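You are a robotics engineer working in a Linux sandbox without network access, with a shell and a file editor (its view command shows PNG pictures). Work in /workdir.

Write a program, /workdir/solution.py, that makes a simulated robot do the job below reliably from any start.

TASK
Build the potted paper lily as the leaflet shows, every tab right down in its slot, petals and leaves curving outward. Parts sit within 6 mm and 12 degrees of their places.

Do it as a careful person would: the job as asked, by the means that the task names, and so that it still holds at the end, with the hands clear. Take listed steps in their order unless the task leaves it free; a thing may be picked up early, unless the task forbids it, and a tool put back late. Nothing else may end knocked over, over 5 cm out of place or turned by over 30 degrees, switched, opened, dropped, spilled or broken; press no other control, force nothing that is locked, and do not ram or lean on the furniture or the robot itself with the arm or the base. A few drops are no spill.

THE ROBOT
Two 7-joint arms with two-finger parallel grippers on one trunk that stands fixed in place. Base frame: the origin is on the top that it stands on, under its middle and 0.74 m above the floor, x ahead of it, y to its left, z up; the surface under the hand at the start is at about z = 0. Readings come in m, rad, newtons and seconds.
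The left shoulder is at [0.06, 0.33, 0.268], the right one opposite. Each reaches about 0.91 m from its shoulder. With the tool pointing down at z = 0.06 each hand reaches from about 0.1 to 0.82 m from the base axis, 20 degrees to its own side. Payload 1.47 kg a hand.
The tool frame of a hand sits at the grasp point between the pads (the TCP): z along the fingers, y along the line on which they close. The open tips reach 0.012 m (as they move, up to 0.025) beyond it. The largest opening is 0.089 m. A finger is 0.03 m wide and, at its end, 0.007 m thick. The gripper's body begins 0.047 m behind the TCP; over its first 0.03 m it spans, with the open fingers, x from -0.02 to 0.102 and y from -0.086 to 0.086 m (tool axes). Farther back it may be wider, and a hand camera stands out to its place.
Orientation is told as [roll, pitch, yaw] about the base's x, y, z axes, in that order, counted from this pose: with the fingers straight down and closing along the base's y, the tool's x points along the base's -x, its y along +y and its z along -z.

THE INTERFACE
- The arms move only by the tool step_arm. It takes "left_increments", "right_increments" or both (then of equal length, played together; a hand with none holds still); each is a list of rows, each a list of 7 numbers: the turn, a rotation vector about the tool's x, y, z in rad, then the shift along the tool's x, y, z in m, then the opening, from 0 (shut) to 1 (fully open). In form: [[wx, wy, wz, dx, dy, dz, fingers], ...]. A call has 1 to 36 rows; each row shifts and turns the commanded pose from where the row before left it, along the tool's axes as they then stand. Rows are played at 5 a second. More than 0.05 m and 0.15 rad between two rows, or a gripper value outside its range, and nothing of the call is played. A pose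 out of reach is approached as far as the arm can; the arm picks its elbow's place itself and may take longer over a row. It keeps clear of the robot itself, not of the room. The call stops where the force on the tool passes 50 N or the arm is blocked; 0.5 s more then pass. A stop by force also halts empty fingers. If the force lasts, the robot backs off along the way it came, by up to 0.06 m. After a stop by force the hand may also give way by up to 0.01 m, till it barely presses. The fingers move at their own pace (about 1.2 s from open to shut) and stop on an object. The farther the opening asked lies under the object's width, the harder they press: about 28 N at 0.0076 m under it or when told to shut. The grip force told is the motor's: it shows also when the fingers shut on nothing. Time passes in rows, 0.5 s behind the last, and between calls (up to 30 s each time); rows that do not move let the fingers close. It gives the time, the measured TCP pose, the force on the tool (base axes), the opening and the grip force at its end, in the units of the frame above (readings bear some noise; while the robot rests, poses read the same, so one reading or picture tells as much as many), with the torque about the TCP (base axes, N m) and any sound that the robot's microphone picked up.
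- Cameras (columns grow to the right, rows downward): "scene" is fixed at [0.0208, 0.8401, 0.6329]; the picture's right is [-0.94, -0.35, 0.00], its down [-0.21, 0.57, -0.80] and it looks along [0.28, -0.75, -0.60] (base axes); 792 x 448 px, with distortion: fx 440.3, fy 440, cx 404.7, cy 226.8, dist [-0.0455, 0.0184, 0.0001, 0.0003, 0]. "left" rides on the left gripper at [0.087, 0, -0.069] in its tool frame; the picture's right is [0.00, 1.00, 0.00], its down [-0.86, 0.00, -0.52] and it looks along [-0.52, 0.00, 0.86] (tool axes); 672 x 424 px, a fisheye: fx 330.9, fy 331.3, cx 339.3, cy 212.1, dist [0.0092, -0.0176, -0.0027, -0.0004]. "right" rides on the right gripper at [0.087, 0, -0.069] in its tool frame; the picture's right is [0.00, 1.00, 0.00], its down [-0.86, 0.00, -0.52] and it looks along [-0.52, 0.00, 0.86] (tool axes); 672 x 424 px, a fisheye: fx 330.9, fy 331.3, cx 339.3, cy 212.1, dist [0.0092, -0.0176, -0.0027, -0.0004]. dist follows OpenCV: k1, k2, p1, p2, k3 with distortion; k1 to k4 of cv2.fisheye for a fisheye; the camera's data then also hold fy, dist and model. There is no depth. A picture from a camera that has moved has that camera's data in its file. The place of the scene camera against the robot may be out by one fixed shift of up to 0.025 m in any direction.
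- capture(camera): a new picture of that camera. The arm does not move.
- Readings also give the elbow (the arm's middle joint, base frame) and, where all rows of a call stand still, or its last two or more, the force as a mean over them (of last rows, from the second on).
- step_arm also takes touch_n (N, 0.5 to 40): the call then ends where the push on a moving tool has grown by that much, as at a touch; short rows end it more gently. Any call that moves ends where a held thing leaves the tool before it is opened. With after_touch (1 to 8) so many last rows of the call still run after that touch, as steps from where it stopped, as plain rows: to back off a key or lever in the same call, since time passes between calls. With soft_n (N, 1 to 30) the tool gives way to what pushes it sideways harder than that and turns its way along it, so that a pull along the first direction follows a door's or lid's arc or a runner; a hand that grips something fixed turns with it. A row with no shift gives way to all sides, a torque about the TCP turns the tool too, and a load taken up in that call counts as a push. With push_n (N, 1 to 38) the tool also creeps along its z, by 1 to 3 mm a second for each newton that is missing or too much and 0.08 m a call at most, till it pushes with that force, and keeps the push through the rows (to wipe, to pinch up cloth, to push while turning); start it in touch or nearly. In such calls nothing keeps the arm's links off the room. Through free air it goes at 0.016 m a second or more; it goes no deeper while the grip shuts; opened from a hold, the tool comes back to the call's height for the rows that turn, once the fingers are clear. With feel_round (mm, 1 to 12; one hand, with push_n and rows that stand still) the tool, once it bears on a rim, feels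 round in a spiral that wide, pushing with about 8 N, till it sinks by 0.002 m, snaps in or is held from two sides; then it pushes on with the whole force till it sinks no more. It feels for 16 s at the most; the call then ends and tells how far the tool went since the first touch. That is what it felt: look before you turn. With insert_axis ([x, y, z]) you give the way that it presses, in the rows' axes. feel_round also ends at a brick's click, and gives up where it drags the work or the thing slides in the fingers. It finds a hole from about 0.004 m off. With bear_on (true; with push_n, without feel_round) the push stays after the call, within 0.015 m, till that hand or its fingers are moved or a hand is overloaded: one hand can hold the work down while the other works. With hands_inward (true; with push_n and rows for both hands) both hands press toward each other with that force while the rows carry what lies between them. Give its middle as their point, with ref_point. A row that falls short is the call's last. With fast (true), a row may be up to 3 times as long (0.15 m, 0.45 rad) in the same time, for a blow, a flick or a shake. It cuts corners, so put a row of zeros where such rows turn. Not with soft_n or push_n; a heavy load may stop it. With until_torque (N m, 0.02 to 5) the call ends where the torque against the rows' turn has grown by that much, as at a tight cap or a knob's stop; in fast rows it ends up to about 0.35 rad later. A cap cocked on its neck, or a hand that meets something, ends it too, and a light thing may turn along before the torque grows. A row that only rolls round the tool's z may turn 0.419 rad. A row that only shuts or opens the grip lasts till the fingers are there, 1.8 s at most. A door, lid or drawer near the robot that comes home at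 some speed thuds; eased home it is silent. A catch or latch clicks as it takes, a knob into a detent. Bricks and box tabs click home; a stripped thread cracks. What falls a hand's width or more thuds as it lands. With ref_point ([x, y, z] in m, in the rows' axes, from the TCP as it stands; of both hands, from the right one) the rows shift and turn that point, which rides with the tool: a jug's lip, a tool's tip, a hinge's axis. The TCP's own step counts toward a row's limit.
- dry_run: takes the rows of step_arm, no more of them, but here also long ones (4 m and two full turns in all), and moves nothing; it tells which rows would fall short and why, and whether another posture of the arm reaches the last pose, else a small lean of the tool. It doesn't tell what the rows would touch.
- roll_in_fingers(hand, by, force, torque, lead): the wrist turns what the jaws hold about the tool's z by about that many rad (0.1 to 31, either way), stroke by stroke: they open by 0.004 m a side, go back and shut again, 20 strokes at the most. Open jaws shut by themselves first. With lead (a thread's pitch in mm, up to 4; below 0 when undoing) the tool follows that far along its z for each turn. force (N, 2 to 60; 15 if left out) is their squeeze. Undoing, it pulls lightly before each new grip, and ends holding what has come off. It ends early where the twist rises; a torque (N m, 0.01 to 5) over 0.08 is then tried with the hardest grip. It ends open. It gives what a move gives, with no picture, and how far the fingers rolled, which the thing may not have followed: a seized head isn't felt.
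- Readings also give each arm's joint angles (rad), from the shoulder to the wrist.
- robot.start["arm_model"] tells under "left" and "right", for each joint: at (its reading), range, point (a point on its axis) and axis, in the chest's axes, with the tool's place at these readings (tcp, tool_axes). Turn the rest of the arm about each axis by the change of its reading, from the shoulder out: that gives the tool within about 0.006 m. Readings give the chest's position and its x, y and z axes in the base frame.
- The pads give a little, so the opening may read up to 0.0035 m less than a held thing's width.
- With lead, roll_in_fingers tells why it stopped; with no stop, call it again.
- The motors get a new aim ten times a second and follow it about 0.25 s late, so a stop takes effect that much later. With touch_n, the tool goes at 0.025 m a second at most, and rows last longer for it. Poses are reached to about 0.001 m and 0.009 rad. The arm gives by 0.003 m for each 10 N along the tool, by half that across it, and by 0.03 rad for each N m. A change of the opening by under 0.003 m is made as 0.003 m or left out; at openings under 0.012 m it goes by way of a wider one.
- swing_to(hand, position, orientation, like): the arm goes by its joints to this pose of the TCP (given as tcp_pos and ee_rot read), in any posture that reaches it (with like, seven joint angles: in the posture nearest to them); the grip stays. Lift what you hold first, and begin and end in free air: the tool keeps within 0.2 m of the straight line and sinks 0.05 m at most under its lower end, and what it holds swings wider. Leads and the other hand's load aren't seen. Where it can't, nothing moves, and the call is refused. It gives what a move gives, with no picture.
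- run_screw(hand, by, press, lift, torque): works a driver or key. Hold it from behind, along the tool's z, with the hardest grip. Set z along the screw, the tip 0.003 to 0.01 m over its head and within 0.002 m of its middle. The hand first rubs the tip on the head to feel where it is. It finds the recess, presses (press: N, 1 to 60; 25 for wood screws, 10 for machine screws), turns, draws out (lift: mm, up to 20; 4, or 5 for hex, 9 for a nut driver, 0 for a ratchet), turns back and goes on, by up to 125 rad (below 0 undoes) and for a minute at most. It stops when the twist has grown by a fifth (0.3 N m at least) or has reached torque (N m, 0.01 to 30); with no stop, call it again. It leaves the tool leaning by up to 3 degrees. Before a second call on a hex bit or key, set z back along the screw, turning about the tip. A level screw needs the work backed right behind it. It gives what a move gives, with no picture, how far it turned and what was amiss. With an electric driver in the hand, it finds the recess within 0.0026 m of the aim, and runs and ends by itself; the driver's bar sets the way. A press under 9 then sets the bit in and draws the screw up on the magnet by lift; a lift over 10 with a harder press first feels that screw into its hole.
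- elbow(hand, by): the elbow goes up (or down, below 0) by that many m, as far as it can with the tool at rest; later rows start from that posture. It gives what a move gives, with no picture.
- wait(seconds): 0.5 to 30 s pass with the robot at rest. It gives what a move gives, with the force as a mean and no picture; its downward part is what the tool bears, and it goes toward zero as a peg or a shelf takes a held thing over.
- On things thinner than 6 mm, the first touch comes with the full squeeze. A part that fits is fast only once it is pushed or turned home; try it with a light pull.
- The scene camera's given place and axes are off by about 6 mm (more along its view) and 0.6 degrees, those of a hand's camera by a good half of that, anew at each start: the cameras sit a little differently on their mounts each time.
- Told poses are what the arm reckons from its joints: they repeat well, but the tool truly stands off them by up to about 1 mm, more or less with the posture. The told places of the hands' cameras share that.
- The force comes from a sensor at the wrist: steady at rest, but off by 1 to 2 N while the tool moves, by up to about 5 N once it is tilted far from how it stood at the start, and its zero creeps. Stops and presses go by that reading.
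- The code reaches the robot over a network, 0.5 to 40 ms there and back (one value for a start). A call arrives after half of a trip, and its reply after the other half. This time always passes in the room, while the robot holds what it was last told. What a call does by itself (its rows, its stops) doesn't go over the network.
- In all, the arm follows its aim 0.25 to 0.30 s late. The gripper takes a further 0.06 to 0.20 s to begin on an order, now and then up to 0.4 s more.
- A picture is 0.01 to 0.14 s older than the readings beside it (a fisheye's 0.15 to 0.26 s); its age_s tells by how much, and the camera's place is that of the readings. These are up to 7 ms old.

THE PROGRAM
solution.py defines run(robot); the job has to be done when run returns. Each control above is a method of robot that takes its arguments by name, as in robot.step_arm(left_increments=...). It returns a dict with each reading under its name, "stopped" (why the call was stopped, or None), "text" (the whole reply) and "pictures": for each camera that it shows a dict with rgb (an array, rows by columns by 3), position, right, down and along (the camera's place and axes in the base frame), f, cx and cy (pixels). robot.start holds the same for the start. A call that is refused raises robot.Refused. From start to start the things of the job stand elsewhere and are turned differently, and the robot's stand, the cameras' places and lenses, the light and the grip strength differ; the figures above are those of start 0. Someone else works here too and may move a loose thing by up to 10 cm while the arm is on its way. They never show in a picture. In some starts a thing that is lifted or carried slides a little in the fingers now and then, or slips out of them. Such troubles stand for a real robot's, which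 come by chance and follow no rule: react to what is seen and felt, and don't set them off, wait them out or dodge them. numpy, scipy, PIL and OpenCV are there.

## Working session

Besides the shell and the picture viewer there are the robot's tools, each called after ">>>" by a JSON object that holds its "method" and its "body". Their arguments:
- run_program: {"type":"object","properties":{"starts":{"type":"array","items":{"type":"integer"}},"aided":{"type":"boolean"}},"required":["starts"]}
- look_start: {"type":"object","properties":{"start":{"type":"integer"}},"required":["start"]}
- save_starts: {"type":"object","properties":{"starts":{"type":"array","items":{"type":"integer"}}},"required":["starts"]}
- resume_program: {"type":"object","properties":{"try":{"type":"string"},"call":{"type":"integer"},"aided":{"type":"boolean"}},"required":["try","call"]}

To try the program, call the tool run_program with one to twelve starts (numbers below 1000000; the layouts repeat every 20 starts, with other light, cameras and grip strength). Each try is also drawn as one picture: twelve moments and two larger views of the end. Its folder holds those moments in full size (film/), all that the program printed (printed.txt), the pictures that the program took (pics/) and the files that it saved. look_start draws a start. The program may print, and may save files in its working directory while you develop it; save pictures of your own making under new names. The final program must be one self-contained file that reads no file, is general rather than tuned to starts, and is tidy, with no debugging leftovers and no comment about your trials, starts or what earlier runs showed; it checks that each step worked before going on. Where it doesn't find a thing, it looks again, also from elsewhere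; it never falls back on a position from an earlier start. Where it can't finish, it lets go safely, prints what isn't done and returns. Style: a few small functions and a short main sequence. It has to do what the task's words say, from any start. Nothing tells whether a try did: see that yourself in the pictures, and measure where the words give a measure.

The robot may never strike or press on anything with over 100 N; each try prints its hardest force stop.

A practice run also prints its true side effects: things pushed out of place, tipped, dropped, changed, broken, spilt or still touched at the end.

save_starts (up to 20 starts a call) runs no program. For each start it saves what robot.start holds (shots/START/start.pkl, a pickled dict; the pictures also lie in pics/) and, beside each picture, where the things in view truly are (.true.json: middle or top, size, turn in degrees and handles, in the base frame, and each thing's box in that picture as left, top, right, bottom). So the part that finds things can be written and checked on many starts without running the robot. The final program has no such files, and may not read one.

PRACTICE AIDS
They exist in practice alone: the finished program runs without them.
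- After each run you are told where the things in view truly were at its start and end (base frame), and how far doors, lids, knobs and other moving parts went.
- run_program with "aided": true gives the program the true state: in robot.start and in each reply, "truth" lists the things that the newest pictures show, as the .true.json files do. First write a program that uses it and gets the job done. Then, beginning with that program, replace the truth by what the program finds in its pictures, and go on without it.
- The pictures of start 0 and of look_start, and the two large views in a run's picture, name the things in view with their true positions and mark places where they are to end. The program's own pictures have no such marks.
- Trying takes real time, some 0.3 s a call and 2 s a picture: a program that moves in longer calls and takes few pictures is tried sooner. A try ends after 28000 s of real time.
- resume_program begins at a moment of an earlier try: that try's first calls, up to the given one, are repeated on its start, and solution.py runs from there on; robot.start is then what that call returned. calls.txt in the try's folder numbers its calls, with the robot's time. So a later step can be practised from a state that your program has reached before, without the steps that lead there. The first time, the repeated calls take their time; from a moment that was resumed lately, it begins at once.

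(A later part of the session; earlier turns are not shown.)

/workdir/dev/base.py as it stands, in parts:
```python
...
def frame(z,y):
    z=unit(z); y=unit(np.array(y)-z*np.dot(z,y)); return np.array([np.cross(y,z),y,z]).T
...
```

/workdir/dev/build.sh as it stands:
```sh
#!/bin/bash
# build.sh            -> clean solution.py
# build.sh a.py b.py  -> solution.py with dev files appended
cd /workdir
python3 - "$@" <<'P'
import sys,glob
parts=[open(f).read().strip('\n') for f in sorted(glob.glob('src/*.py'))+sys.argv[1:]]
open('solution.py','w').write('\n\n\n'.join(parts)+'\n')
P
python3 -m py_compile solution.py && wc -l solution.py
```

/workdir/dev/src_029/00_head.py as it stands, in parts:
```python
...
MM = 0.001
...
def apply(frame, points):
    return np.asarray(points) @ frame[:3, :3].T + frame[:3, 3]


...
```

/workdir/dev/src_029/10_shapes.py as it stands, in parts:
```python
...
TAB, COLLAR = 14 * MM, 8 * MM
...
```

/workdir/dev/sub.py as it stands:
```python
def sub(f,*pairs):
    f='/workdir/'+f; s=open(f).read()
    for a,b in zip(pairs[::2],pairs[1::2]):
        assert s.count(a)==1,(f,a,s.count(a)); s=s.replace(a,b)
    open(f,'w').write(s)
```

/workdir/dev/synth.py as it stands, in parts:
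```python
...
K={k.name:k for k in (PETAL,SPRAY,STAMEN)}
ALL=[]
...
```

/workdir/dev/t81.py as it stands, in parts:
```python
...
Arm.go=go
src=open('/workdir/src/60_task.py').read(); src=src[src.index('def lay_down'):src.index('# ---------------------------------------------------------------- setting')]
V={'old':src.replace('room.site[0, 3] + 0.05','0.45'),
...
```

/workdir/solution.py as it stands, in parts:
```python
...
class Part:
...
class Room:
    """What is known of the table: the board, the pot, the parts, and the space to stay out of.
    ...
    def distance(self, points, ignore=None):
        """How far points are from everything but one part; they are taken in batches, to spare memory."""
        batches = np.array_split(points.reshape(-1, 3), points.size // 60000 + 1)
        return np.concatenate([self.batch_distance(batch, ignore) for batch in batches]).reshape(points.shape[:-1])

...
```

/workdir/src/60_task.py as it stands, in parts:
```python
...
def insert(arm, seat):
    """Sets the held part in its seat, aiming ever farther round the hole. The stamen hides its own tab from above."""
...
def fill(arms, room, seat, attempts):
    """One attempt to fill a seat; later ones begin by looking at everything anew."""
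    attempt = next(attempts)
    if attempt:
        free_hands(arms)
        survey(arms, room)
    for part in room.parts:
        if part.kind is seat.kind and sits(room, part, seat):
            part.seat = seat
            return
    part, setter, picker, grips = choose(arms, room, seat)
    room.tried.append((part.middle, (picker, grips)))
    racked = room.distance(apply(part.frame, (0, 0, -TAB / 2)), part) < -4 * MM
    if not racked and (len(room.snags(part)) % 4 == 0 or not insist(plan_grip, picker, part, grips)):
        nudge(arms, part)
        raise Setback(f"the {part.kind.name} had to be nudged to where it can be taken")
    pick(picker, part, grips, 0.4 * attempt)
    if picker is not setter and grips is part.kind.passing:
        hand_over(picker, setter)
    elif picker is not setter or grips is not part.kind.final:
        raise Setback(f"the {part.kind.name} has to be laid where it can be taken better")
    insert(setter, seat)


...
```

```bash
cd /workdir && python3 - <<'E'
import sys; sys.path.insert(0,'dev')
from sub import sub
sub('src/60_task.py','(0, 0, -TAB / 2)), part) < -4 * MM','(0, 0, -TAB)), part) < -6 * MM')
E
cd dev && cat > t89b.py <<'E'
from synth import *
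A,B=[],[]
for k,(start,pot,board,parts) in enumerate(ALL):
    room=Room(); room.pot,room.board,room.site,room.floor=pot,board,board,0; room.parts=[Part(K[n],f) for n,f in parts]
    for p in room.parts: (A if p.frame[2,2]>.95 else B).append(float(room.distance(apply(p.frame,(0,0,-TAB)),p))*1000)
print('racked',min(A),max(A),'loose',min(B),max(B))
E
OMP_NUM_THREADS=1 python3 t89b.py; cd ..; dev/build.sh; awk 'length>120' solution.py; python3 -m pyflakes solution.py 2>&1 | head; cat src/00_head.py; sed -n 1,60p src/10_shapes.py
```

```text
racked -16.099148031614476 -11.417433569425121 loose 1.0276150748796444 44.172304289846224
1673 solution.py
python3.13: No module named pyflakes
"""Builds the potted paper lily of the leaflet: leaf spray, stamen bunch, then twice three petals.

Parts are found by fitting their outlines in the hand cameras' pictures. Poses are 4 x 4 matrices
in the base frame. A part's own frame has its origin at the shoulder above its tab, z up the stem
and x toward the side to which it curves.
"""
import contextlib
import functools
import itertools
from dataclasses import dataclass, replace

import cv2
import numpy as np
from scipy.interpolate import CubicSpline
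from scipy.optimize import least_squares, linear_sum_assignment
from scipy.spatial import cKDTree
from scipy.spatial.distance import cdist
from scipy.spatial.transform import Rotation

MM = 0.001
HANDS = ("left", "right")
inv = np.linalg.inv
rng = np.random.default_rng(0)


class Setback(Exception):
    """A step did not work, and may be tried anew."""


class Refusal(Setback):
    """The robot did not make a move, or not as it was asked to."""


def persist(tries, step, *arguments):
    """Takes a step anew after each setback, and gives what it gives."""
    for _ in range(tries - 1):
        try:
            return step(*arguments)
        except Setback as setback:
            print(f"Trying again: {setback}")
    return step(*arguments)


# ---------------------------------------------------------------- poses

def pose(place=(0, 0, 0), axes=np.eye(3)):
    result = np.eye(4)
    result[:3, :3], result[:3, 3] = axes, place
    return result


def shift(x=0.0, y=0.0, z=0.0):
    return pose((x, y, z))


def turn(axis, degrees):
    return pose(axes=Rotation.from_euler(axis, degrees, degrees=True).as_matrix())


def twist(six):
    """The pose, or poses, given by a shift and a rotation vector."""
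    six = np.asarray(six, float)
    result = np.tile(np.eye(4), six.shape[:-1] + (1, 1))
    result[..., :3, :3], result[..., :3, 3] = Rotation.from_rotvec(six[..., 3:]).as_matrix(), six[..., :3]
    return result


def untwist(frame):
    return np.r_[frame[:3, 3], Rotation.from_matrix(frame[:3, :3]).as_rotvec()]


def apply(frame, points):
    return np.asarray(points) @ frame[:3, :3].T + frame[:3, 3]


def unit(vector):
    return np.asarray(vector) / np.linalg.norm(vector, axis=-1, keepdims=True)


def ramp(value, zero, one):
    return np.clip((value - zero) / (one - zero), 0, 1)


def gap(a, b):
    """The distance and the angle in degrees between two poses."""
    six = untwist(inv(a) @ b)
    return np.linalg.norm(six[:3]), np.degrees(np.linalg.norm(six[3:]))


def heading(frame):
    return np.degrees(np.arctan2(frame[1, 0], frame[0, 0]))


DOWN = turn("y", 180)
CAMERA = shift(0.087, 0, -0.069) @ turn("y", -31.1) @ turn("z", 90)


# ---------------------------------------------------------------- the kit

ORANGE, GREEN, PALE, WOOD, MAT = range(5)


def loft(rings, colour):
    """A closed mesh (vertices, faces, the vertices' colours) over rings of points."""
    rings = np.array(rings, float)
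    size = rings.shape[1]
    ends = rings[[0, -1]].mean(1, keepdims=True).repeat(size, 1)
    vertices = np.concatenate([ends[:1], rings, ends[1:]]).reshape(-1, 3)
    a = np.arange(len(vertices) - size)
    b = a - a % size + (a + 1) % size
    return vertices, np.vstack([np.c_[a, b, b + size], np.c_[a, b + size, a + size]]), np.full(len(vertices), colour)


def block(thickness, width, bottom, top):
    corners = np.array([(1, 1), (-1, 1), (-1, -1), (1, -1)]) * (thickness / 2, width / 2)
    return loft([np.c_[corners, np.full(4, z)] * MM for z in np.linspace(bottom, top, 4)], GREEN)


def rod(heights, radii, colour, frame=np.eye(4), sides=12):
    around = np.arange(sides) * 2 * np.pi / sides
    return loft([apply(frame, np.c_[r * np.cos(around), r * np.sin(around), np.full(sides, z)] * MM)
                 for z, r in zip(heights, radii)], colour)


def blade(length, slopes, widths, cup, colour, frame):
    """A paper blade that arches toward +x; its slopes and half widths are given at even steps."""
    along = np.linspace(0, 1, 28)
    slope, half = (CubicSpline(np.linspace(0, 1, len(v)), v)(along)[:, None] for v in (np.radians(slopes), widths))
    steps = (slope[1:] + slope[:-1]) / 2
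    x, z = (np.vstack([[0], np.cumsum(f(steps), 0)]) * length / len(steps) for f in (np.sin, np.cos))
    across = np.array([-1, -0.5, 0, 0.5, 1, 1, 0.5, 0, -0.5, -1])
    rise = cup * half * across ** 2 + np.repeat([0.2, -0.2], 5)
    rings = np.stack([x - rise * np.cos(slope), half * across, z + rise * np.sin(slope)], -1)
    return loft(apply(frame, rings * MM), colour)


class Shape:
    """A mesh, and points spread evenly over it."""

    def __init__(self, meshes):
        offsets = np.cumsum([0] + [len(mesh[0]) for mesh in meshes])
        self.vertices = np.vstack([mesh[0] for mesh in meshes])
        self.faces = np.vstack([mesh[1] + offset for mesh, offset in zip(meshes, offsets)])
        self.colours = np.concatenate([mesh[2] for mesh in meshes])
        a, b, c = self.vertices[self.faces].swapaxes(0, 1)
        normals = np.cross(b - a, c - a)
        areas = np.cumsum(np.linalg.norm(normals, axis=1))
        picked = np.searchsorted(areas, (np.arange(160) + 0.5) / 160 * areas[-1])
        self.dots, self.normals = ((a + b + c) / 3)[picked], unit(normals[picked])
        self.dot_colours = self.colours[self.faces[picked, 0]]
        self.middle = self.dots.mean(0)
        cloud = np.vstack([self.vertices, (a + b + c) / 3])
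        self.cloud = cloud[np.unique(np.round(cloud / (2.5 * MM)), axis=0, return_index=True)[1]]
        self.tree = cKDTree(self.cloud)


@dataclass(eq=False)
```

```bash
cd /workdir && cat src/20_vision.py
```

```text
# ---------------------------------------------------------------- pictures

def colour_maps(image):
    """How surely each pixel shows a petal, green paper, the stamen, wood or the board's mat."""
    total = image.sum(2) + 4
    r, g, b = image.transpose(2, 0, 1) / total
    vivid = [(ramp(r - b, 0.2, 0.4), ramp(r - g, 0.08, 0.18), ramp((r - g) * total, 2.5, 6)),
             (ramp(g - b, 0.25, 0.4), ramp(g - r, 0.08, 0.16), ramp((g - r) * total, 1.5, 4))]
    faint = [(ramp(g - b, 0.1, 0.17), ramp(g - r, -0.04, 0), ramp(r - b, 0.04, 0.12), ramp(g - r, 0.17, 0.11)),
             (ramp(r - g, 0, 0.025), ramp(r - b, 0.05, 0.1), ramp(r - b, 0.45, 0.35), ramp(g, 0.4, 0.38)),
             (ramp(g - r, 0.05, 0.11), ramp(g - b, 0.33, 0.25), ramp(g - b, 0.02, 0.05))]
    return np.array([np.min(test, 0) for test in vivid] + [np.min(test, 0) * ramp(total, 15, 35) for test in faint])


def sample(image, pixels):
    pixels = pixels.astype(np.float32)
    return cv2.remap(image, pixels[..., 0], pixels[..., 1], cv2.INTER_LINEAR, borderMode=cv2.BORDER_REPLICATE)


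class View:
    """A fisheye picture with its camera, its colour maps and the pixels hidden by things already known."""

    def __init__(self, picture, mount):
        axes = Rotation.from_matrix(np.array([picture["right"], picture["down"], picture["along"]]).T)
        self.told = pose(picture["position"], axes.as_matrix())
        self.frame = self.told @ mount
        self.focal = np.array([picture["f"], picture["fy"]])
        self.centre = np.array([picture["cx"], picture["cy"]])
        self.lens = np.r_[picture["dist"][::-1], 1]
        self.image = cv2.GaussianBlur(picture["rgb"].astype(np.float32), (0, 0), 0.6)
        self.size = np.array(self.image.shape[1::-1])
        self.maps = colour_maps(self.image)
        self.hidden = np.zeros(self.image.shape[:2], bool)

    @property
    def eye(self):
        return self.frame[:3, 3]

    def project(self, points):
        local = (points - self.eye) @ self.frame[:3, :3]
        aside = np.hypot(local[..., 0], local[..., 1]) + 1e-12
        angle = np.arctan2(aside, local[..., 2])
        bent = np.minimum(angle, 1.3)
        return local[..., :2] * (angle * np.polyval(self.lens, bent ** 2) / aside)[..., None] * self.focal + self.centre

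    def within(self, pixels, border=3):
        return ((pixels > border) & (pixels < self.size - 1 - border)).all(-1)

    def shows(self, point):
        pixel = self.project(point)
        return self.within(pixel, 15) and not self.hidden[int(pixel[1]), int(pixel[0])]

    def silhouette(self, shape, frame, scale=1):
        pixels = self.project(apply(frame, shape.vertices))
        mask = np.zeros(self.size[::-1] * scale, np.uint8)
        corners = pixels[shape.faces]
        a, b = corners[:, 1] - corners[:, 0], corners[:, 2] - corners[:, 0]
        facing = shape.faces[a[:, 0] * b[:, 1] - a[:, 1] * b[:, 0] > 1e-9]
        triangles = np.round(((pixels[facing] + 0.5) * scale - 0.5) * 16).astype(np.int32)
        for triangle, colour in zip(triangles, shape.colours[facing[:, 0]].tolist()):
            cv2.fillConvexPoly(mask, triangle, 1 + colour, 8, 4)
        return mask, pixels, facing

    def outline(self, shape, frame, buried=-1.0):
        """Points on a shape's outline (in its own frame), their pixels, outward normals and colours."""
        mask, pixels, facing = self.silhouette(shape, frame, 3)
        edges = np.vstack([facing[:, [0, 1]], facing[:, [1, 2]], facing[:, [2, 0]]])
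        edges = edges[~np.isin(edges @ (len(pixels), 1), edges @ (1, len(pixels)))]
        lengths = np.linalg.norm(pixels[edges[:, 1]] - pixels[edges[:, 0]], axis=1)
        marks = np.arange(1, lengths.sum(), max(2.5, lengths.sum() / 700))
        which = np.searchsorted(np.cumsum(lengths), marks)
        share = ((np.cumsum(lengths)[which] - marks) / lengths[which])[:, None]
        a, b = edges[which].T
        points = shape.vertices[a] * share + shape.vertices[b] * (1 - share)
        spots, normals = self.project(apply(frame, points)), unit(pixels[b] - pixels[a])[:, ::-1] * (1, -1)
        free = self.within(spots, 5) & (points[:, 2] > buried)
        for out in (0.8, 2):
            column, row = np.clip(np.round((spots + normals * out) * 3 + 1), 0, self.size * 3 - 1).astype(int).T
            free &= (mask[row, column] == 0) | (mask[row, column] > 1) & (shape.colours[a] == ORANGE)
        return points[free], spots[free], normals[free], shape.colours[a[free]]

    def edges(self, spots, normals, colours, reach):
        """How far out along each normal that colour ends, and whether such an edge was found."""
        steps = np.arange(-reach - 3, reach + 3.1, 0.5)
        track = spots[:, None] + normals[:, None] * steps[:, None]
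        inside = np.choose(colours[:, None], [sample(layer, track) for layer in self.maps[:3]])
        shades = sample(self.image, track)
        contrast = np.linalg.norm(shades[:, 8:-4] - shades[:, 4:-8], axis=2)
        light = shades.sum(2) + 1
        beyond = inside[:, 12:] * ramp(np.maximum(light[:, 10:-2], light[:, 12:]) / light[:, 2:-10], 0.55, 0.85)
        drop = np.maximum(inside[:, 1:-11], inside[:, 4:-8]) - beyond
        peaks = (contrast[:, 1:-1] >= np.maximum(contrast[:, :-2], contrast[:, 2:])) & (drop[:, 1:-1] > 0.4)
        merit = peaks * contrast[:, 1:-1] * np.exp(-(steps[7:-7] / reach) ** 2)
        rows, best = np.arange(len(spots)), merit.argmax(1)
        before, at, after = (contrast[rows, best + k] for k in range(3))
        return steps[7 + best] + 0.25 * (before - after) / np.minimum(before - 2 * at + after, -1e-6), merit.any(1)

    def hide(self, mask):
        self.hidden |= mask > 0

    def hide_spheres(self, spheres):
        mask = np.zeros(self.hidden.shape, np.uint8)
        radii = self.focal[0] * spheres[:, 3] / np.linalg.norm(spheres[:, :3] - self.eye, axis=1)
        for pixel, radius in zip(self.project(spheres[:, :3]), radii):
            cv2.circle(mask, np.round(pixel).astype(int), int(1.15 * radius + 2), 1, -1)
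        self.hide(mask & (self.maps[:3].max(0) < 0.3))

    def hide_shape(self, shape, frame):
        self.hide(cv2.dilate(self.silhouette(shape, frame)[0], np.ones((5, 5), np.uint8)))


def refine(shape, frame, views, buried=-1.0):
    """The pose near this one in which a shape's outline fits the pictures, and the share that fits in each.

    Up to the height that is buried, the shape is left out.
    """
    pivot, moved = shift(*shape.middle), np.zeros(6)
    stiffness = np.diag(np.repeat([200.0, 10.0], 3) ** 2)
    for reach in (11, 8, 7, 6, 4, 3, 2, 2):
        rows, shares = [np.zeros((0, 8))], np.zeros(len(views))
        for index, view in enumerate(views):
            points, spots, normals, colours = view.outline(shape, frame, buried)
            if len(points) < 15:
                continue
            miss, found = view.edges(spots, normals, colours, reach + 0.5)
            shown = found | (sample(view.hidden.astype(np.float32), spots[None])[0] == 0) & (points[:, 2] > 0)
            shares[index] = (found & (np.abs(miss) < 1.3)).sum() / max(shown.sum(), 0.55 * len(points), 20)
            nudged = [view.project(apply(frame @ pivot @ nudge @ inv(pivot), points))
                      for nudge in twist(np.eye(6) * 1e-5)]
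            slopes = ((np.array(nudged) - spots) * normals).sum(2).T / 1e-5
            rows.append(np.c_[slopes, miss, np.where(points[:, 2] < 8 * MM, 3, 1)][found])
        rows, step = np.vstack(rows), np.zeros(6)
        slopes, misses, weights = rows[:, :6], rows[:, 6], rows[:, 7]
        for _ in range(4):
            weighted = slopes.T * weights / (1 + ((misses - slopes @ step) / (0.3 * reach)) ** 2)
            step = np.linalg.solve(weighted @ slopes + stiffness, weighted @ misses - stiffness @ moved)
        frame, moved = frame @ pivot @ twist(step) @ inv(pivot), moved + step
    return frame, shares


def cover(shape, frames, views, layers):
    """For each pose, how much more of the shape falls on its own colours than beside them."""
    total = np.zeros(len(frames))
    dots = (shape.dots - shape.middle) @ frames[:, :3, :3].swapaxes(1, 2) + frames[:, None, :3, 3]
    for view, layer in zip(views, layers):
        toward = np.einsum("nab,na->nb", frames[:, :3, :3], unit(view.eye - frames[:, :3, 3]))
        column, row = np.clip(view.project(dots) + 0.5, 0, view.size - 1).astype(int).transpose(2, 0, 1)
        total += (np.maximum(toward @ shape.normals.T, 0.05) * layer[shape.dot_colours, row, column]).sum(1)
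    return total


def evidence(view, spread):
    """Maps that are positive on each colour, negative beside it and zero where nothing is seen."""
    layers = [cv2.GaussianBlur(cv2.dilate(layer * ~view.hidden, np.ones((spread, spread))), (0, 0), spread / 2)
              for layer in view.maps[:3]]
    return (np.array(layers) - 0.45) * np.pad(~view.hidden[1:-1, 1:-1], 1)


def recognise(shape, views, place, like=None, buried=-1.0):
    """Seeks the pose of a shape near a place, in any attitude or in one like the given; gives what refine gives."""
    spins = Rotation.random(2500, random_state=rng).as_rotvec() if like is None else rng.normal(0, 0.25, (2500, 3))
    frames = shift(*place) @ twist(np.c_[rng.normal(0, 4 * MM, (2500, 3)), spins])
    frames = frames[:, None] if like is None else frames[:, None] @ pose(axes=like[:3, :3])
    rounds = (60, 1, 7), (50, 0.8, 5), (40, 0.6, 5), (30, 0.45, 3), (20, 0.3, 3), (12, 0.2, 3), (8, 0.12, 1)
    for keep, size, spread in rounds:
        scores = cover(shape, frames.reshape(-1, 4, 4), views, [evidence(view, spread) for view in views])
        scores = scores.reshape(frames.shape[:2])
        best = np.argsort(-scores.max(1))[:keep]
        leaders = frames[best, scores.argmax(1)[best]]
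        noise = rng.normal(0, size, (900 // keep, 6)) * np.repeat([6 * MM, 0.2], 3)
        frames = leaders[:, None] @ twist(np.vstack([np.zeros(6), noise]))
    distinct = [a for count, a in enumerate(leaders) if all(gap(a, b)[1] > 25 for b in leaders[:count])]
    fits = [refine(shape, frame @ shift(*-shape.middle), views, buried) for frame in distinct[:4]]
    return max(fits, key=lambda fit: fit[1].sum())


def clusters(views, colour, points):
    """Places, the likeliest first, at which all the views that see them show this colour."""
    votes = []
    for view in views:
        pixels = view.project(points)
        column, row = np.clip(pixels + 0.5, 0, view.size - 1).astype(int).T
        layer = cv2.dilate(view.maps[colour] * ~view.hidden, np.ones((5, 5)))
        votes.append(np.where(view.within(pixels) & ~view.hidden[row, column], np.sign(layer[row, column] - 0.6), 0))
    ayes, noes = (np.array(votes) > 0).sum(0), (np.array(votes) < 0).sum(0)
    points = points[ayes >= 2 + 2 * noes]
    while len(points) > 5:
        tree = cKDTree(points)
        densest = points[tree.query_ball_point(points, 0.025, return_length=True).argmax()]
        near = np.linalg.norm(points - densest, axis=1) < 0.045
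        if near.sum() < 6:
            break
        yield points[near].mean(0)
        points = points[~near]


def plan_view(view, frame, half, pitch):
    """The picture as it lies on the xy plane of a frame: its green channel, and how surely that is green paper."""
    x, y = np.meshgrid(*(np.arange(-round(h / pitch), round(h / pitch) + 1) * pitch for h in half))
    pixels = view.project(apply(frame, np.stack([x, y, 0 * x], -1)))
    return sample(view.image[..., 1], pixels), sample(view.maps[GREEN], pixels) * view.within(pixels)


def pattern(holes, half, pitch):
    """How these holes look from above: light, with the holes dark."""
    x, y = np.meshgrid(*(np.arange(-round(h / pitch), round(h / pitch) + 1) * pitch for h in half))
    points, light = np.stack([x, y, 0 * x], -1), np.ones(x.shape)
    for frame, is_round in holes:
        local = np.abs(apply(inv(frame), points)[..., :2])
        outside = np.linalg.norm(local, axis=-1) - 3.1 * MM if is_round else (local - (2.1 * MM, 5.1 * MM)).max(-1)
        light = np.minimum(light, ramp(outside, -0.7 * MM, 0.7 * MM))
    return light.astype(np.float32)


def spot_hole(view, frame, is_round, reach):
    """Where the hole expected at this pose truly is, or None if it is not seen there."""
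    pitch, half = 0.1 * MM, np.array([4.6, 4.6] if is_round else [3.6, 6.6]) * MM
    if not view.within(view.project(frame[:3, 3]), 12):
        return None
    shades = plan_view(view, frame, half + reach, pitch)[0]
    match = cv2.matchTemplate(shades, pattern([(np.eye(4), is_round)], half, pitch), cv2.TM_CCOEFF_NORMED)
    _, score, _, best = cv2.minMaxLoc(match)
    offset = (np.array(best) - (np.array(match.shape[::-1]) - 1) / 2) * pitch
    return apply(frame, np.r_[offset, 0]) if score > 0.8 and np.abs(offset).max() < reach - pitch else None


def spot_head(view, guess, half):
    """The pot's pose as the holes in its head show it, within 30 degrees of a guess; None if they are not seen."""
    pitch, found = 0.8 * MM, []
    shades, green = plan_view(view, guess @ shift(z=HEAD_HEIGHT), half, pitch)
    green = cv2.blur(green, (41, 41))[25:-25, 25:-25]
    for angle in range(-30, 30, 5):
        holes = [(turn("z", angle) @ seat.frame, seat.kind is STAMEN) for seat in SEATS[1:]]
        match = cv2.matchTemplate(shades, pattern(holes, (0.02, 0.02), pitch), cv2.TM_CCOEFF_NORMED) * (green > 0.6)
        _, score, _, best = cv2.minMaxLoc(match)
        offset = (np.array(best) - (np.array(match.shape[::-1]) - 1) / 2) * pitch
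        found.append((score, guess @ shift(*offset) @ turn("z", angle)))
    score, frame = max(found, key=lambda pair: pair[0])
    return frame if score > 0.55 else None
```

```bash
cd /workdir && dev/build.sh && rm -rf dev/src_030 && cp -r src dev/src_030 && cp solution.py dev/solution_030.py && grep -n "log(\|pickle\|truth\|open(" solution.py
```

```text
1673 solution.py
```

>>> {"method": "run_program", "body": {"starts": [1712,1733,1754,1775,1796,1817,1838,1859,1860,1881,1902,1923]}}

```text
start 1712: the program ran to its end; ended at 833 s after 521 calls; force stops 0; side effects: none; picture: runs/030_start1712/film.png
truly, at the start (base frame, m): leaf spray middle [0.41, -0.016, 0.035], turned -90.0 degrees; stamen bunch middle [0.371, 0.312, 0.019], turned -36.0 degrees; lily petal middle [0.192, 0.239, 0.014], turned -71.0 degrees; lily petal middle [0.3, 0.405, 0.048], turned 0.0 degrees; lily petal middle [0.109, 0.456, 0.008], turned -78.0 degrees; lily petal middle [0.3, 0.015, 0.048], turned 0.0 degrees; lily petal middle [0.148, -0.016, 0.008], turned -52.0 degrees; lily petal middle [0.3, -0.125, 0.048], turned 0.0 degrees; lily pot middle [0.315, 0.175, 0.065], turned -90.0 degrees; lily project board middle [0.36, 0.175, 0.012], turned -90.0 degrees; lily leaflet middle [0.634, 0.192, 0.133], turned -88.0 degrees
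truly, at the end (base frame, m): leaf spray middle [0.315, 0.097, 0.076], turned -90.0 degrees; stamen bunch middle [0.315, 0.175, 0.157], turned 136.0 degrees; lily petal middle [0.366, 0.204, 0.145], turned 30.0 degrees; lily petal middle [0.264, 0.204, 0.145], turned 150.0 degrees; lily petal middle [0.366, 0.146, 0.145], turned -30.0 degrees; lily petal middle [0.315, 0.117, 0.145], turned -90.0 degrees; lily petal middle [0.264, 0.146, 0.145], turned -150.0 degrees; lily petal middle [0.315, 0.234, 0.145], turned 90.0 degrees
The lily is built.

start 1733: the program ran to its end; ended at 912 s after 592 calls; force stops 0; side effects: none; picture: runs/030_start1733/film.png
truly, at the start (base frame, m): leaf spray middle [0.41, -0.116, 0.035], turned -90.0 degrees; stamen bunch middle [0.477, 0.059, 0.018], turned -58.0 degrees; lily petal middle [0.198, 0.186, 0.01], turned 157.0 degrees; lily petal middle [0.3, 0.305, 0.048], turned 0.0 degrees; lily petal middle [0.226, 0.479, 0.032], turned -153.0 degrees; lily petal middle [0.3, -0.085, 0.048], turned 0.0 degrees; lily petal middle [0.176, -0.071, 0.008], turned -24.0 degrees; lily petal middle [0.189, -0.269, 0.015], turned 29.0 degrees; lily leaflet middle [0.635, 0.075, 0.133], turned -90.0 degrees; lily pot middle [0.315, 0.075, 0.065], turned -90.0 degrees; lily project board middle [0.36, 0.075, 0.012], turned -90.0 degrees
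truly, at the end (base frame, m): leaf spray middle [0.315, -0.003, 0.076], turned -90.0 degrees; stamen bunch middle [0.315, 0.075, 0.157], turned 135.0 degrees; lily petal middle [0.366, 0.104, 0.145], turned 30.0 degrees; lily petal middle [0.264, 0.045, 0.145], turned -150.0 degrees; lily petal middle [0.366, 0.046, 0.145], turned -30.0 degrees; lily petal middle [0.315, 0.016, 0.145], turned -90.0 degrees; lily petal middle [0.264, 0.104, 0.145], turned 150.0 degrees; lily petal middle [0.315, 0.134, 0.145], turned 90.0 degrees
Trying again: the petal has to be laid where it can be taken better
Trying again: the left arm stopped (left hand): the held thing left the tool; the commanded pose is now the measured one
The lily is built.

start 1754: the program ran to its end; ended at 1000 s after 649 calls; force stops 0; side effects: none; picture: runs/030_start1754/film.png
truly, at the start (base frame, m): leaf spray middle [0.41, -0.216, 0.035], turned -90.0 degrees; stamen bunch middle [0.418, 0.002, 0.019], turned -179.0 degrees; lily petal middle [0.3, 0.135, 0.048], turned 0.0 degrees; lily petal middle [0.06, 0.164, 0.008], turned -35.0 degrees; lily petal middle [0.449, 0.379, 0.014], turned 166.0 degrees; lily petal middle [0.168, -0.123, 0.008], turned -20.0 degrees; lily petal middle [0.3, -0.255, 0.048], turned 0.0 degrees; lily petal middle [0.3, -0.325, 0.048], turned 0.0 degrees; lily pot middle [0.315, -0.025, 0.065], turned -90.0 degrees; lily leaflet middle [0.637, -0.008, 0.133], turned -93.0 degrees; lily project board middle [0.36, -0.025, 0.012], turned -90.0 degrees
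truly, at the end (base frame, m): leaf spray middle [0.314, -0.104, 0.076], turned -91.0 degrees; stamen bunch middle [0.316, -0.025, 0.157], turned 134.0 degrees; lily petal middle [0.314, -0.084, 0.145], turned -91.0 degrees; lily petal middle [0.265, 0.004, 0.145], turned 149.0 degrees; lily petal middle [0.366, -0.055, 0.145], turned -31.0 degrees; lily petal middle [0.264, -0.054, 0.145], turned -151.0 degrees; lily petal middle [0.316, 0.033, 0.145], turned 89.0 degrees; lily petal middle [0.366, 0.004, 0.145], turned 29.0 degrees
Trying again: the petal has to be laid where it can be taken better
The lily is built.

start 1775: the program ran to its end; ended at 1079 s after 682 calls; force stops 0; side effects: none; picture: runs/030_start1775/film.png
truly, at the start (base frame, m): leaf spray middle [0.36, -0.266, 0.035], turned -90.0 degrees; stamen bunch middle [0.402, 0.058, 0.019], turned 2.0 degrees; lily petal middle [0.25, 0.085, 0.048], turned 0.0 degrees; lily petal middle [0.25, 0.155, 0.048], turned 0.0 degrees; lily petal middle [0.25, 0.225, 0.048], turned 0.0 degrees; lily petal middle [0.25, -0.235, 0.048], turned 0.0 degrees; lily petal middle [0.14, -0.163, 0.014], turned -99.0 degrees; lily petal middle [0.075, -0.46, 0.008], turned -18.0 degrees; lily leaflet middle [0.576, -0.065, 0.133], turned -89.0 degrees; lily pot middle [0.265, -0.075, 0.065], turned -90.0 degrees; lily project board middle [0.31, -0.075, 0.012], turned -90.0 degrees
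truly, at the end (base frame, m): leaf spray middle [0.265, -0.153, 0.076], turned -90.0 degrees; stamen bunch middle [0.265, -0.075, 0.157], turned -134.0 degrees; lily petal middle [0.265, -0.134, 0.145], turned -90.0 degrees; lily petal middle [0.214, -0.104, 0.145], turned -150.0 degrees; lily petal middle [0.316, -0.046, 0.145], turned 30.0 degrees; lily petal middle [0.316, -0.104, 0.145], turned -30.0 degrees; lily petal middle [0.216, -0.047, 0.147], turned 150.0 degrees; lily petal middle [0.265, -0.016, 0.145], turned 90.0 degrees
Trying again: the petal has to be laid where it can be taken better
Trying again: the petal has to be laid where it can be taken better
Trying again: the right arm stopped (right hand): the held thing left the tool; the commanded pose is now the measured one
Trying again: the petal slipped from the right hand
The lily is built.

start 1796: the program ran to its end; ended at 964 s after 619 calls; force stops 0; side effects: none; picture: runs/030_start1796/film.png
truly, at the start (base frame, m): leaf spray middle [0.41, -0.216, 0.035], turned -90.0 degrees; stamen bunch middle [0.414, -0.141, 0.019], turned -112.0 degrees; lily petal middle [0.3, 0.135, 0.048], turned 0.0 degrees; lily petal middle [0.3, 0.205, 0.048], turned 0.0 degrees; lily petal middle [0.3, 0.275, 0.048], turned 0.0 degrees; lily petal middle [0.3, -0.185, 0.048], turned 0.0 degrees; lily petal middle [0.109, -0.157, 0.008], turned -46.0 degrees; lily petal middle [0.249, -0.423, 0.014], turned -21.0 degrees; lily pot middle [0.315, -0.025, 0.065], turned -90.0 degrees; lily leaflet middle [0.631, -0.009, 0.133], turned -91.0 degrees; lily project board middle [0.36, -0.025, 0.012], turned -90.0 degrees
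truly, at the end (base frame, m): leaf spray middle [0.315, -0.103, 0.076], turned -90.0 degrees; stamen bunch middle [0.315, -0.025, 0.157], turned 135.0 degrees; lily petal middle [0.315, -0.084, 0.145], turned -90.0 degrees; lily petal middle [0.264, 0.005, 0.145], turned 150.0 degrees; lily petal middle [0.366, -0.054, 0.145], turned -30.0 degrees; lily petal middle [0.315, 0.034, 0.145], turned 90.0 degrees; lily petal middle [0.264, -0.054, 0.145], turned -150.0 degrees; lily petal middle [0.366, 0.004, 0.145], turned 30.0 degrees
Trying again: the stamen bunch has to be laid where it can be taken better
Trying again: the petal has to be laid where it can be taken better
The lily is built.

start 1817: the program ran to its end; ended at 933 s after 602 calls; force stops 0; side effects: none; picture: runs/030_start1817/film.png
truly, at the start (base frame, m): leaf spray middle [0.36, -0.266, 0.035], turned -90.0 degrees; stamen bunch middle [0.433, -0.012, 0.018], turned 82.0 degrees; lily petal middle [0.25, 0.085, 0.048], turned 0.0 degrees; lily petal middle [0.25, 0.155, 0.048], turned 0.0 degrees; lily petal middle [0.278, 0.314, 0.008], turned -143.0 degrees; lily petal middle [0.25, -0.235, 0.048], turned 0.0 degrees; lily petal middle [0.25, -0.305, 0.048], turned 0.0 degrees; lily petal middle [0.25, -0.375, 0.048], turned 0.0 degrees; lily pot middle [0.265, -0.075, 0.065], turned -90.0 degrees; lily leaflet middle [0.592, -0.034, 0.133], turned -92.0 degrees; lily project board middle [0.31, -0.075, 0.012], turned -90.0 degrees
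truly, at the end (base frame, m): leaf spray middle [0.265, -0.153, 0.076], turned -90.0 degrees; stamen bunch middle [0.265, -0.075, 0.157], turned -119.0 degrees; lily petal middle [0.316, -0.046, 0.145], turned 30.0 degrees; lily petal middle [0.316, -0.105, 0.145], turned -30.0 degrees; lily petal middle [0.214, -0.046, 0.145], turned 150.0 degrees; lily petal middle [0.265, -0.134, 0.145], turned -90.0 degrees; lily petal middle [0.265, -0.016, 0.145], turned 90.0 degrees; lily petal middle [0.214, -0.105, 0.145], turned -150.0 degrees
Trying again: the right arm stopped (right hand): the held thing left the tool; the commanded pose is now the measured one
The lily is built.

start 1838: the program ran to its end; ended at 1118 s after 687 calls; force stops 0; side effects: none; picture: runs/030_start1838/film.png
truly, at the start (base frame, m): leaf spray middle [0.41, -0.416, 0.035], turned -90.0 degrees; stamen bunch middle [0.427, -0.153, 0.019], turned 112.0 degrees; lily petal middle [0.157, -0.082, 0.008], turned -101.0 degrees; lily petal middle [0.3, 0.005, 0.048], turned 0.0 degrees; lily petal middle [0.216, 0.212, 0.008], turned -80.0 degrees; lily petal middle [0.3, -0.385, 0.048], turned 0.0 degrees; lily petal middle [0.3, -0.455, 0.048], turned 0.0 degrees; lily petal middle [0.148, -0.489, 0.008], turned -28.0 degrees; lily pot middle [0.315, -0.225, 0.065], turned -90.0 degrees; lily project board middle [0.36, -0.225, 0.012], turned -90.0 degrees
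truly, at the end (base frame, m): leaf spray middle [0.315, -0.303, 0.076], turned -90.0 degrees; stamen bunch middle [0.315, -0.225, 0.157], turned -130.0 degrees; lily petal middle [0.264, -0.254, 0.145], turned -150.0 degrees; lily petal middle [0.264, -0.196, 0.145], turned 150.0 degrees; lily petal middle [0.316, -0.166, 0.145], turned 90.0 degrees; lily petal middle [0.316, -0.283, 0.145], turned -90.0 degrees; lily petal middle [0.366, -0.254, 0.145], turned -30.0 degrees; lily petal middle [0.366, -0.196, 0.145], turned 30.0 degrees
Trying again: the right arm stopped (right hand): the held thing left the tool; the commanded pose is now the measured one
Trying again: the leaf spray has to be laid where it can be taken better
Trying again: the right arm stopped (right hand): the held thing left the tool; the commanded pose is now the measured one
The lily is built.

start 1859: the program ran to its end; ended at 778 s after 511 calls; force stops 0; side effects: none; picture: runs/030_start1859/film.png
truly, at the start (base frame, m): leaf spray middle [0.41, -0.316, 0.035], turned -90.0 degrees; stamen bunch middle [0.409, -0.22, 0.025], turned -115.0 degrees; lily petal middle [0.156, -0.087, 0.008], turned -31.0 degrees; lily petal middle [0.3, 0.105, 0.048], turned 0.0 degrees; lily petal middle [0.238, 0.291, 0.01], turned -61.0 degrees; lily petal middle [0.3, -0.285, 0.048], turned 0.0 degrees; lily petal middle [0.3, -0.355, 0.048], turned 0.0 degrees; lily petal middle [0.3, -0.425, 0.048], turned 0.0 degrees; lily leaflet middle [0.63, -0.127, 0.133], turned -90.0 degrees; lily pot middle [0.315, -0.125, 0.065], turned -90.0 degrees; lily project board middle [0.36, -0.125, 0.012], turned -90.0 degrees
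truly, at the end (base frame, m): leaf spray middle [0.316, -0.203, 0.076], turned -90.0 degrees; stamen bunch middle [0.315, -0.125, 0.157], turned 136.0 degrees; lily petal middle [0.264, -0.095, 0.145], turned 150.0 degrees; lily petal middle [0.366, -0.154, 0.145], turned -30.0 degrees; lily petal middle [0.366, -0.095, 0.145], turned 30.0 degrees; lily petal middle [0.316, -0.183, 0.145], turned -90.0 degrees; lily petal middle [0.315, -0.066, 0.145], turned 90.0 degrees; lily petal middle [0.265, -0.155, 0.145], turned -150.0 degrees
The lily is built.

start 1860: the program ran to its end; ended at 1042 s after 690 calls; force stops 0; side effects: none; picture: runs/030_start1860/film.png
truly, at the start (base frame, m): leaf spray middle [0.41, -0.116, 0.035], turned -90.0 degrees; stamen bunch middle [0.475, 0.177, 0.019], turned 124.0 degrees; lily petal middle [0.178, 0.166, 0.01], turned -7.0 degrees; lily petal middle [0.3, 0.305, 0.048], turned 0.0 degrees; lily petal middle [0.254, 0.471, 0.008], turned -115.0 degrees; lily petal middle [0.198, -0.087, 0.016], turned -7.0 degrees; lily petal middle [0.3, -0.155, 0.048], turned 0.0 degrees; lily petal middle [0.146, -0.2, 0.008], turned -5.0 degrees; lily leaflet middle [0.635, 0.075, 0.133], turned -90.0 degrees; lily pot middle [0.315, 0.075, 0.065], turned -90.0 degrees; lily project board middle [0.36, 0.075, 0.012], turned -90.0 degrees
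truly, at the end (base frame, m): leaf spray middle [0.315, -0.003, 0.076], turned -90.0 degrees; stamen bunch middle [0.315, 0.075, 0.157], turned 150.0 degrees; lily petal middle [0.264, 0.046, 0.145], turned -150.0 degrees; lily petal middle [0.264, 0.105, 0.145], turned 150.0 degrees; lily petal middle [0.366, 0.046, 0.145], turned -30.0 degrees; lily petal middle [0.315, 0.134, 0.145], turned 90.0 degrees; lily petal middle [0.366, 0.104, 0.145], turned 30.0 degrees; lily petal middle [0.315, 0.017, 0.145], turned -90.0 degrees
Trying again: the right hand cannot get at the petal
The lily is built.

start 1881: the program ran to its end; ended at 782 s after 522 calls; force stops 0; side effects: none; picture: runs/030_start1881/film.png
truly, at the start (base frame, m): leaf spray middle [0.41, -0.316, 0.035], turned -90.0 degrees; stamen bunch middle [0.506, -0.053, 0.017], turned 173.0 degrees; lily petal middle [0.3, 0.035, 0.048], turned 0.0 degrees; lily petal middle [0.3, 0.105, 0.048], turned 0.0 degrees; lily petal middle [0.3, 0.175, 0.048], turned 0.0 degrees; lily petal middle [0.3, -0.285, 0.048], turned 0.0 degrees; lily petal middle [0.3, -0.355, 0.048], turned 0.0 degrees; lily petal middle [0.174, -0.443, 0.008], turned -43.0 degrees; lily pot middle [0.315, -0.125, 0.065], turned -90.0 degrees; lily project board middle [0.36, -0.125, 0.012], turned -90.0 degrees; lily leaflet middle [0.64, -0.144, 0.133], turned -90.0 degrees
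truly, at the end (base frame, m): leaf spray middle [0.315, -0.203, 0.076], turned -90.0 degrees; stamen bunch middle [0.315, -0.125, 0.157], turned 135.0 degrees; lily petal middle [0.366, -0.096, 0.145], turned 30.0 degrees; lily petal middle [0.264, -0.154, 0.145], turned -150.0 degrees; lily petal middle [0.264, -0.096, 0.145], turned 150.0 degrees; lily petal middle [0.315, -0.183, 0.145], turned -90.0 degrees; lily petal middle [0.366, -0.154, 0.145], turned -30.0 degrees; lily petal middle [0.315, -0.066, 0.145], turned 90.0 degrees
The lily is built.

start 1902: the program ran to its end; ended at 1141 s after 704 calls; force stops 0; side effects: none; picture: runs/030_start1902/film.png
truly, at the start (base frame, m): leaf spray middle [0.36, -0.266, 0.035], turned -90.0 degrees; stamen bunch middle [0.321, 0.12, 0.019], turned 95.0 degrees; lily petal middle [0.25, 0.085, 0.048], turned 0.0 degrees; lily petal middle [0.01, 0.169, 0.008], turned -37.0 degrees; lily petal middle [0.235, 0.321, 0.01], turned 83.0 degrees; lily petal middle [0.25, -0.235, 0.048], turned 0.0 degrees; lily petal middle [0.25, -0.305, 0.048], turned 0.0 degrees; lily petal middle [0.25, -0.375, 0.048], turned 0.0 degrees; lily pot middle [0.265, -0.075, 0.065], turned -90.0 degrees; lily leaflet middle [0.594, -0.045, 0.133], turned -91.0 degrees; lily project board middle [0.31, -0.075, 0.012], turned -90.0 degrees
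truly, at the end (base frame, m): leaf spray middle [0.266, -0.153, 0.076], turned -90.0 degrees; stamen bunch middle [0.265, -0.075, 0.157], turned 15.0 degrees; lily petal middle [0.316, -0.045, 0.145], turned 30.0 degrees; lily petal middle [0.214, -0.104, 0.145], turned -150.0 degrees; lily petal middle [0.214, -0.046, 0.145], turned 150.0 degrees; lily petal middle [0.265, -0.133, 0.145], turned -90.0 degrees; lily petal middle [0.265, -0.016, 0.145], turned 90.0 degrees; lily petal middle [0.316, -0.104, 0.145], turned -30.0 degrees
Trying again: the right hand missed the stamen bunch
Trying again: the stamen bunch has to be laid where it can be taken better
Trying again: the petal has to be laid where it can be taken better
Trying again: the right hand cannot get at the petal
The lily is built.

start 1923: the program ran to its end; ended at 1976 s after 1127 calls; force stops 0; side effects: none; picture: runs/030_start1923/film.png
truly, at the start (base frame, m): leaf spray middle [0.41, -0.016, 0.035], turned -90.0 degrees; stamen bunch middle [0.458, 0.181, 0.019], turned 100.0 degrees; lily petal middle [0.196, 0.257, 0.011], turned 86.0 degrees; lily petal middle [0.3, 0.405, 0.048], turned 0.0 degrees; lily petal middle [0.221, 0.56, 0.007], turned -70.0 degrees; lily petal middle [0.151, 0.007, 0.008], turned -41.0 degrees; lily petal middle [0.3, -0.055, 0.048], turned 0.0 degrees; lily petal middle [0.111, -0.169, 0.008], turned -12.0 degrees; lily leaflet middle [0.636, 0.161, 0.133], turned -87.0 degrees; lily pot middle [0.315, 0.175, 0.065], turned -90.0 degrees; lily project board middle [0.36, 0.175, 0.012], turned -90.0 degrees
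truly, at the end (base frame, m): leaf spray middle [0.315, 0.097, 0.076], turned -90.0 degrees; stamen bunch middle [0.315, 0.175, 0.157], turned 136.0 degrees; lily petal middle [0.315, 0.117, 0.145], turned -90.0 degrees; lily petal middle [0.264, 0.146, 0.145], turned -150.0 degrees; lily petal middle [0.364, 0.147, 0.147], turned -30.0 degrees; lily petal middle [0.264, 0.204, 0.145], turned 150.0 degrees; lily petal middle [0.315, 0.234, 0.145], turned 90.0 degrees; lily petal middle [0.364, 0.203, 0.147], turned 30.0 degrees
Trying again: the left arm stopped (left hand): the held thing left the tool; the commanded pose is now the measured one
Trying again: the petal had to be nudged to where it can be taken
Trying again: the petal had to be nudged to where it can be taken
Trying again: the petal had to be nudged to where it can be taken
Trying again: the petal had to be nudged to where it can be taken
Trying again: the petal had to be nudged to where it can be taken
Trying again: the petal had to be nudged to where it can be taken
Trying again: the petal had to be nudged to where it can be taken
Trying again: the petal had to be nudged to where it can be taken
Trying again: the petal had to be nudged to where it can be taken
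Trying again: the petal had to be nudged to where it can be taken
Trying again: the petal had to be nudged to where it can be taken
Trying again: the right arm stopped in row 5 (right hand): the force on the tool changed by as much as was asked; the commanded pose now lies on the row's line, as far along as the tool got
Trying again: the right arm stopped in row 2 (right hand): the force on the tool changed by as much as was asked; the commanded pose now lies on the row's line, as far along as the tool got
Trying again: the petal had to be nudged to where it can be taken
Trying again: the petal had to be nudged to where it can be taken
Trying again: the petal had to be nudged to where it can be taken
Trying again: the petal had to be nudged to where it can be taken
Trying again: the left arm cannot get there
Trying again: the left arm cannot get there
The lily is built.
```

View /workdir/runs/030_start1923/film.png

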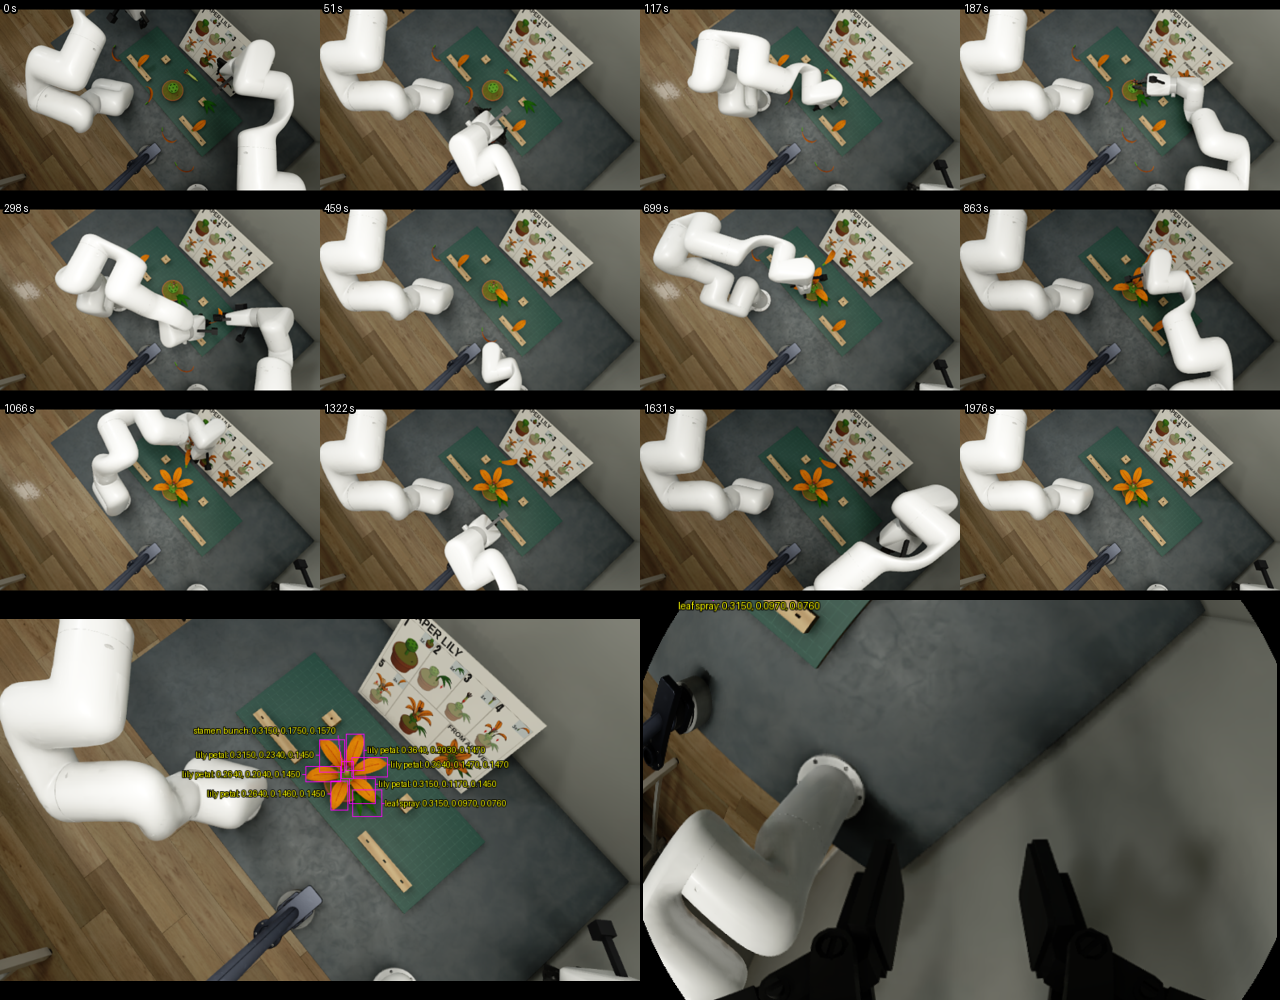

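```bash
cd /workdir; ls runs/030_start1923/pics | grep png | tr '\n' ' '; grep -c . runs/030_start1923/calls.txt; sed -n 1,5p runs/030_start1923/calls.txt; cat dev/mont.py
```

```text
000_left.png 000_right.png 000_scene.png 006_left.png 013_left.png 017_left.png 021_left.png 025_left.png 030_left.png 033_left.png 041_right.png 046_right.png 049_right.png 053_right.png 056_right.png 061_right.png 070_left.png 074_left.png 086_left.png 1002_right.png 1013_left.png 1016_left.png 1021_right.png 1025_right.png 1037_left.png 1040_left.png 1046_right.png 1049_right.png 1054_left.png 1057_left.png 1076_left.png 1079_left.png 1086_right.png 1092_right.png 1099_left.png 1102_left.png 1107_left.png 1110_left.png 1125_right.png 1128_right.png 1133_right.png 1136_right.png 1149_right.png 1173_right.png 1177_right.png 1182_left.png 1185_left.png 1189_right.png 1192_right.png 120_left.png 123_left.png 132_right.png 135_right.png 148_right.png 151_left.png 177_right.png 181_right.png 193_left.png 196_left.png 216_right.png 219_right.png 234_right.png 253_right.png 274_right.png 277_left.png 282_right.png 285_left.png 313_right.png 317_right.png 323_right.png 326_right.png 333_right.png 336_right.png 351_left.png 354_left.png 367_left.png 394_left.png 399_left.png 405_left.png 408_left.png 421_left.png 425_left.png 431_right.png 436_right.png 441_right.png 445_right.png 458_left.png 461_left.png 475_left.png 500_left.png 504_left.png 509_left.png 512_left.png 530_right.png 533_right.png 552_right.png 570_right.png 587_right.png 590_left.png 614_right.png 618_right.png 626_left.png 629_left.png 642_left.png 666_left.png 670_left.png 682_left.png 685_left.png 691_right.png 695_right.png 707_left.png 710_left.png 716_right.png 719_right.png 730_left.png 733_left.png 739_right.png 744_right.png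 757_left.png 760_left.png 766_right.png 770_right.png 782_left.png 785_left.png 790_right.png 794_right.png 806_left.png 810_left.png 815_right.png 819_right.png 830_left.png 833_left.png 838_right.png 842_right.png 855_left.png 858_left.png 863_right.png 867_right.png 880_left.png 883_left.png 889_right.png 893_right.png 908_left.png 911_left.png 918_right.png 922_right.png 933_left.png 936_left.png 942_right.png 946_right.png 962_left.png 965_left.png 971_right.png 975_right.png 986_left.png 989_left.png 995_right.png 1124
1 1.9 s swing_to
2 3.6 s swing_to
3 4.9 s swing_to
4 5.9 s wait
5 5.9 s capture
import sys,pickle,numpy as np,cv2
def load(f):
    if f.endswith('.pkl'):
        d=pickle.load(open(f,'rb')); p=d['pictures'] if 'pictures' in d else {'x':d}
        return list(p.values())[0]['rgb'][:,:,::-1]
    return cv2.imread(f)
out=sys.argv[1]; cols=int(sys.argv[2]); sc=float(sys.argv[3])
ims=[cv2.resize(load(f),None,fx=sc,fy=sc,interpolation=cv2.INTER_CUBIC if sc>1 else cv2.INTER_AREA) for f in sys.argv[4:]]
h=max(i.shape[0] for i in ims); w=max(i.shape[1] for i in ims)
W=np.zeros((h*((len(ims)+cols-1)//cols),w*cols,3),np.uint8)
for i,im in enumerate(ims): W[(i//cols)*h:(i//cols)*h+im.shape[0],(i%cols)*w:(i%cols)*w+im.shape[1]]=im
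cv2.imwrite(out,W)
```

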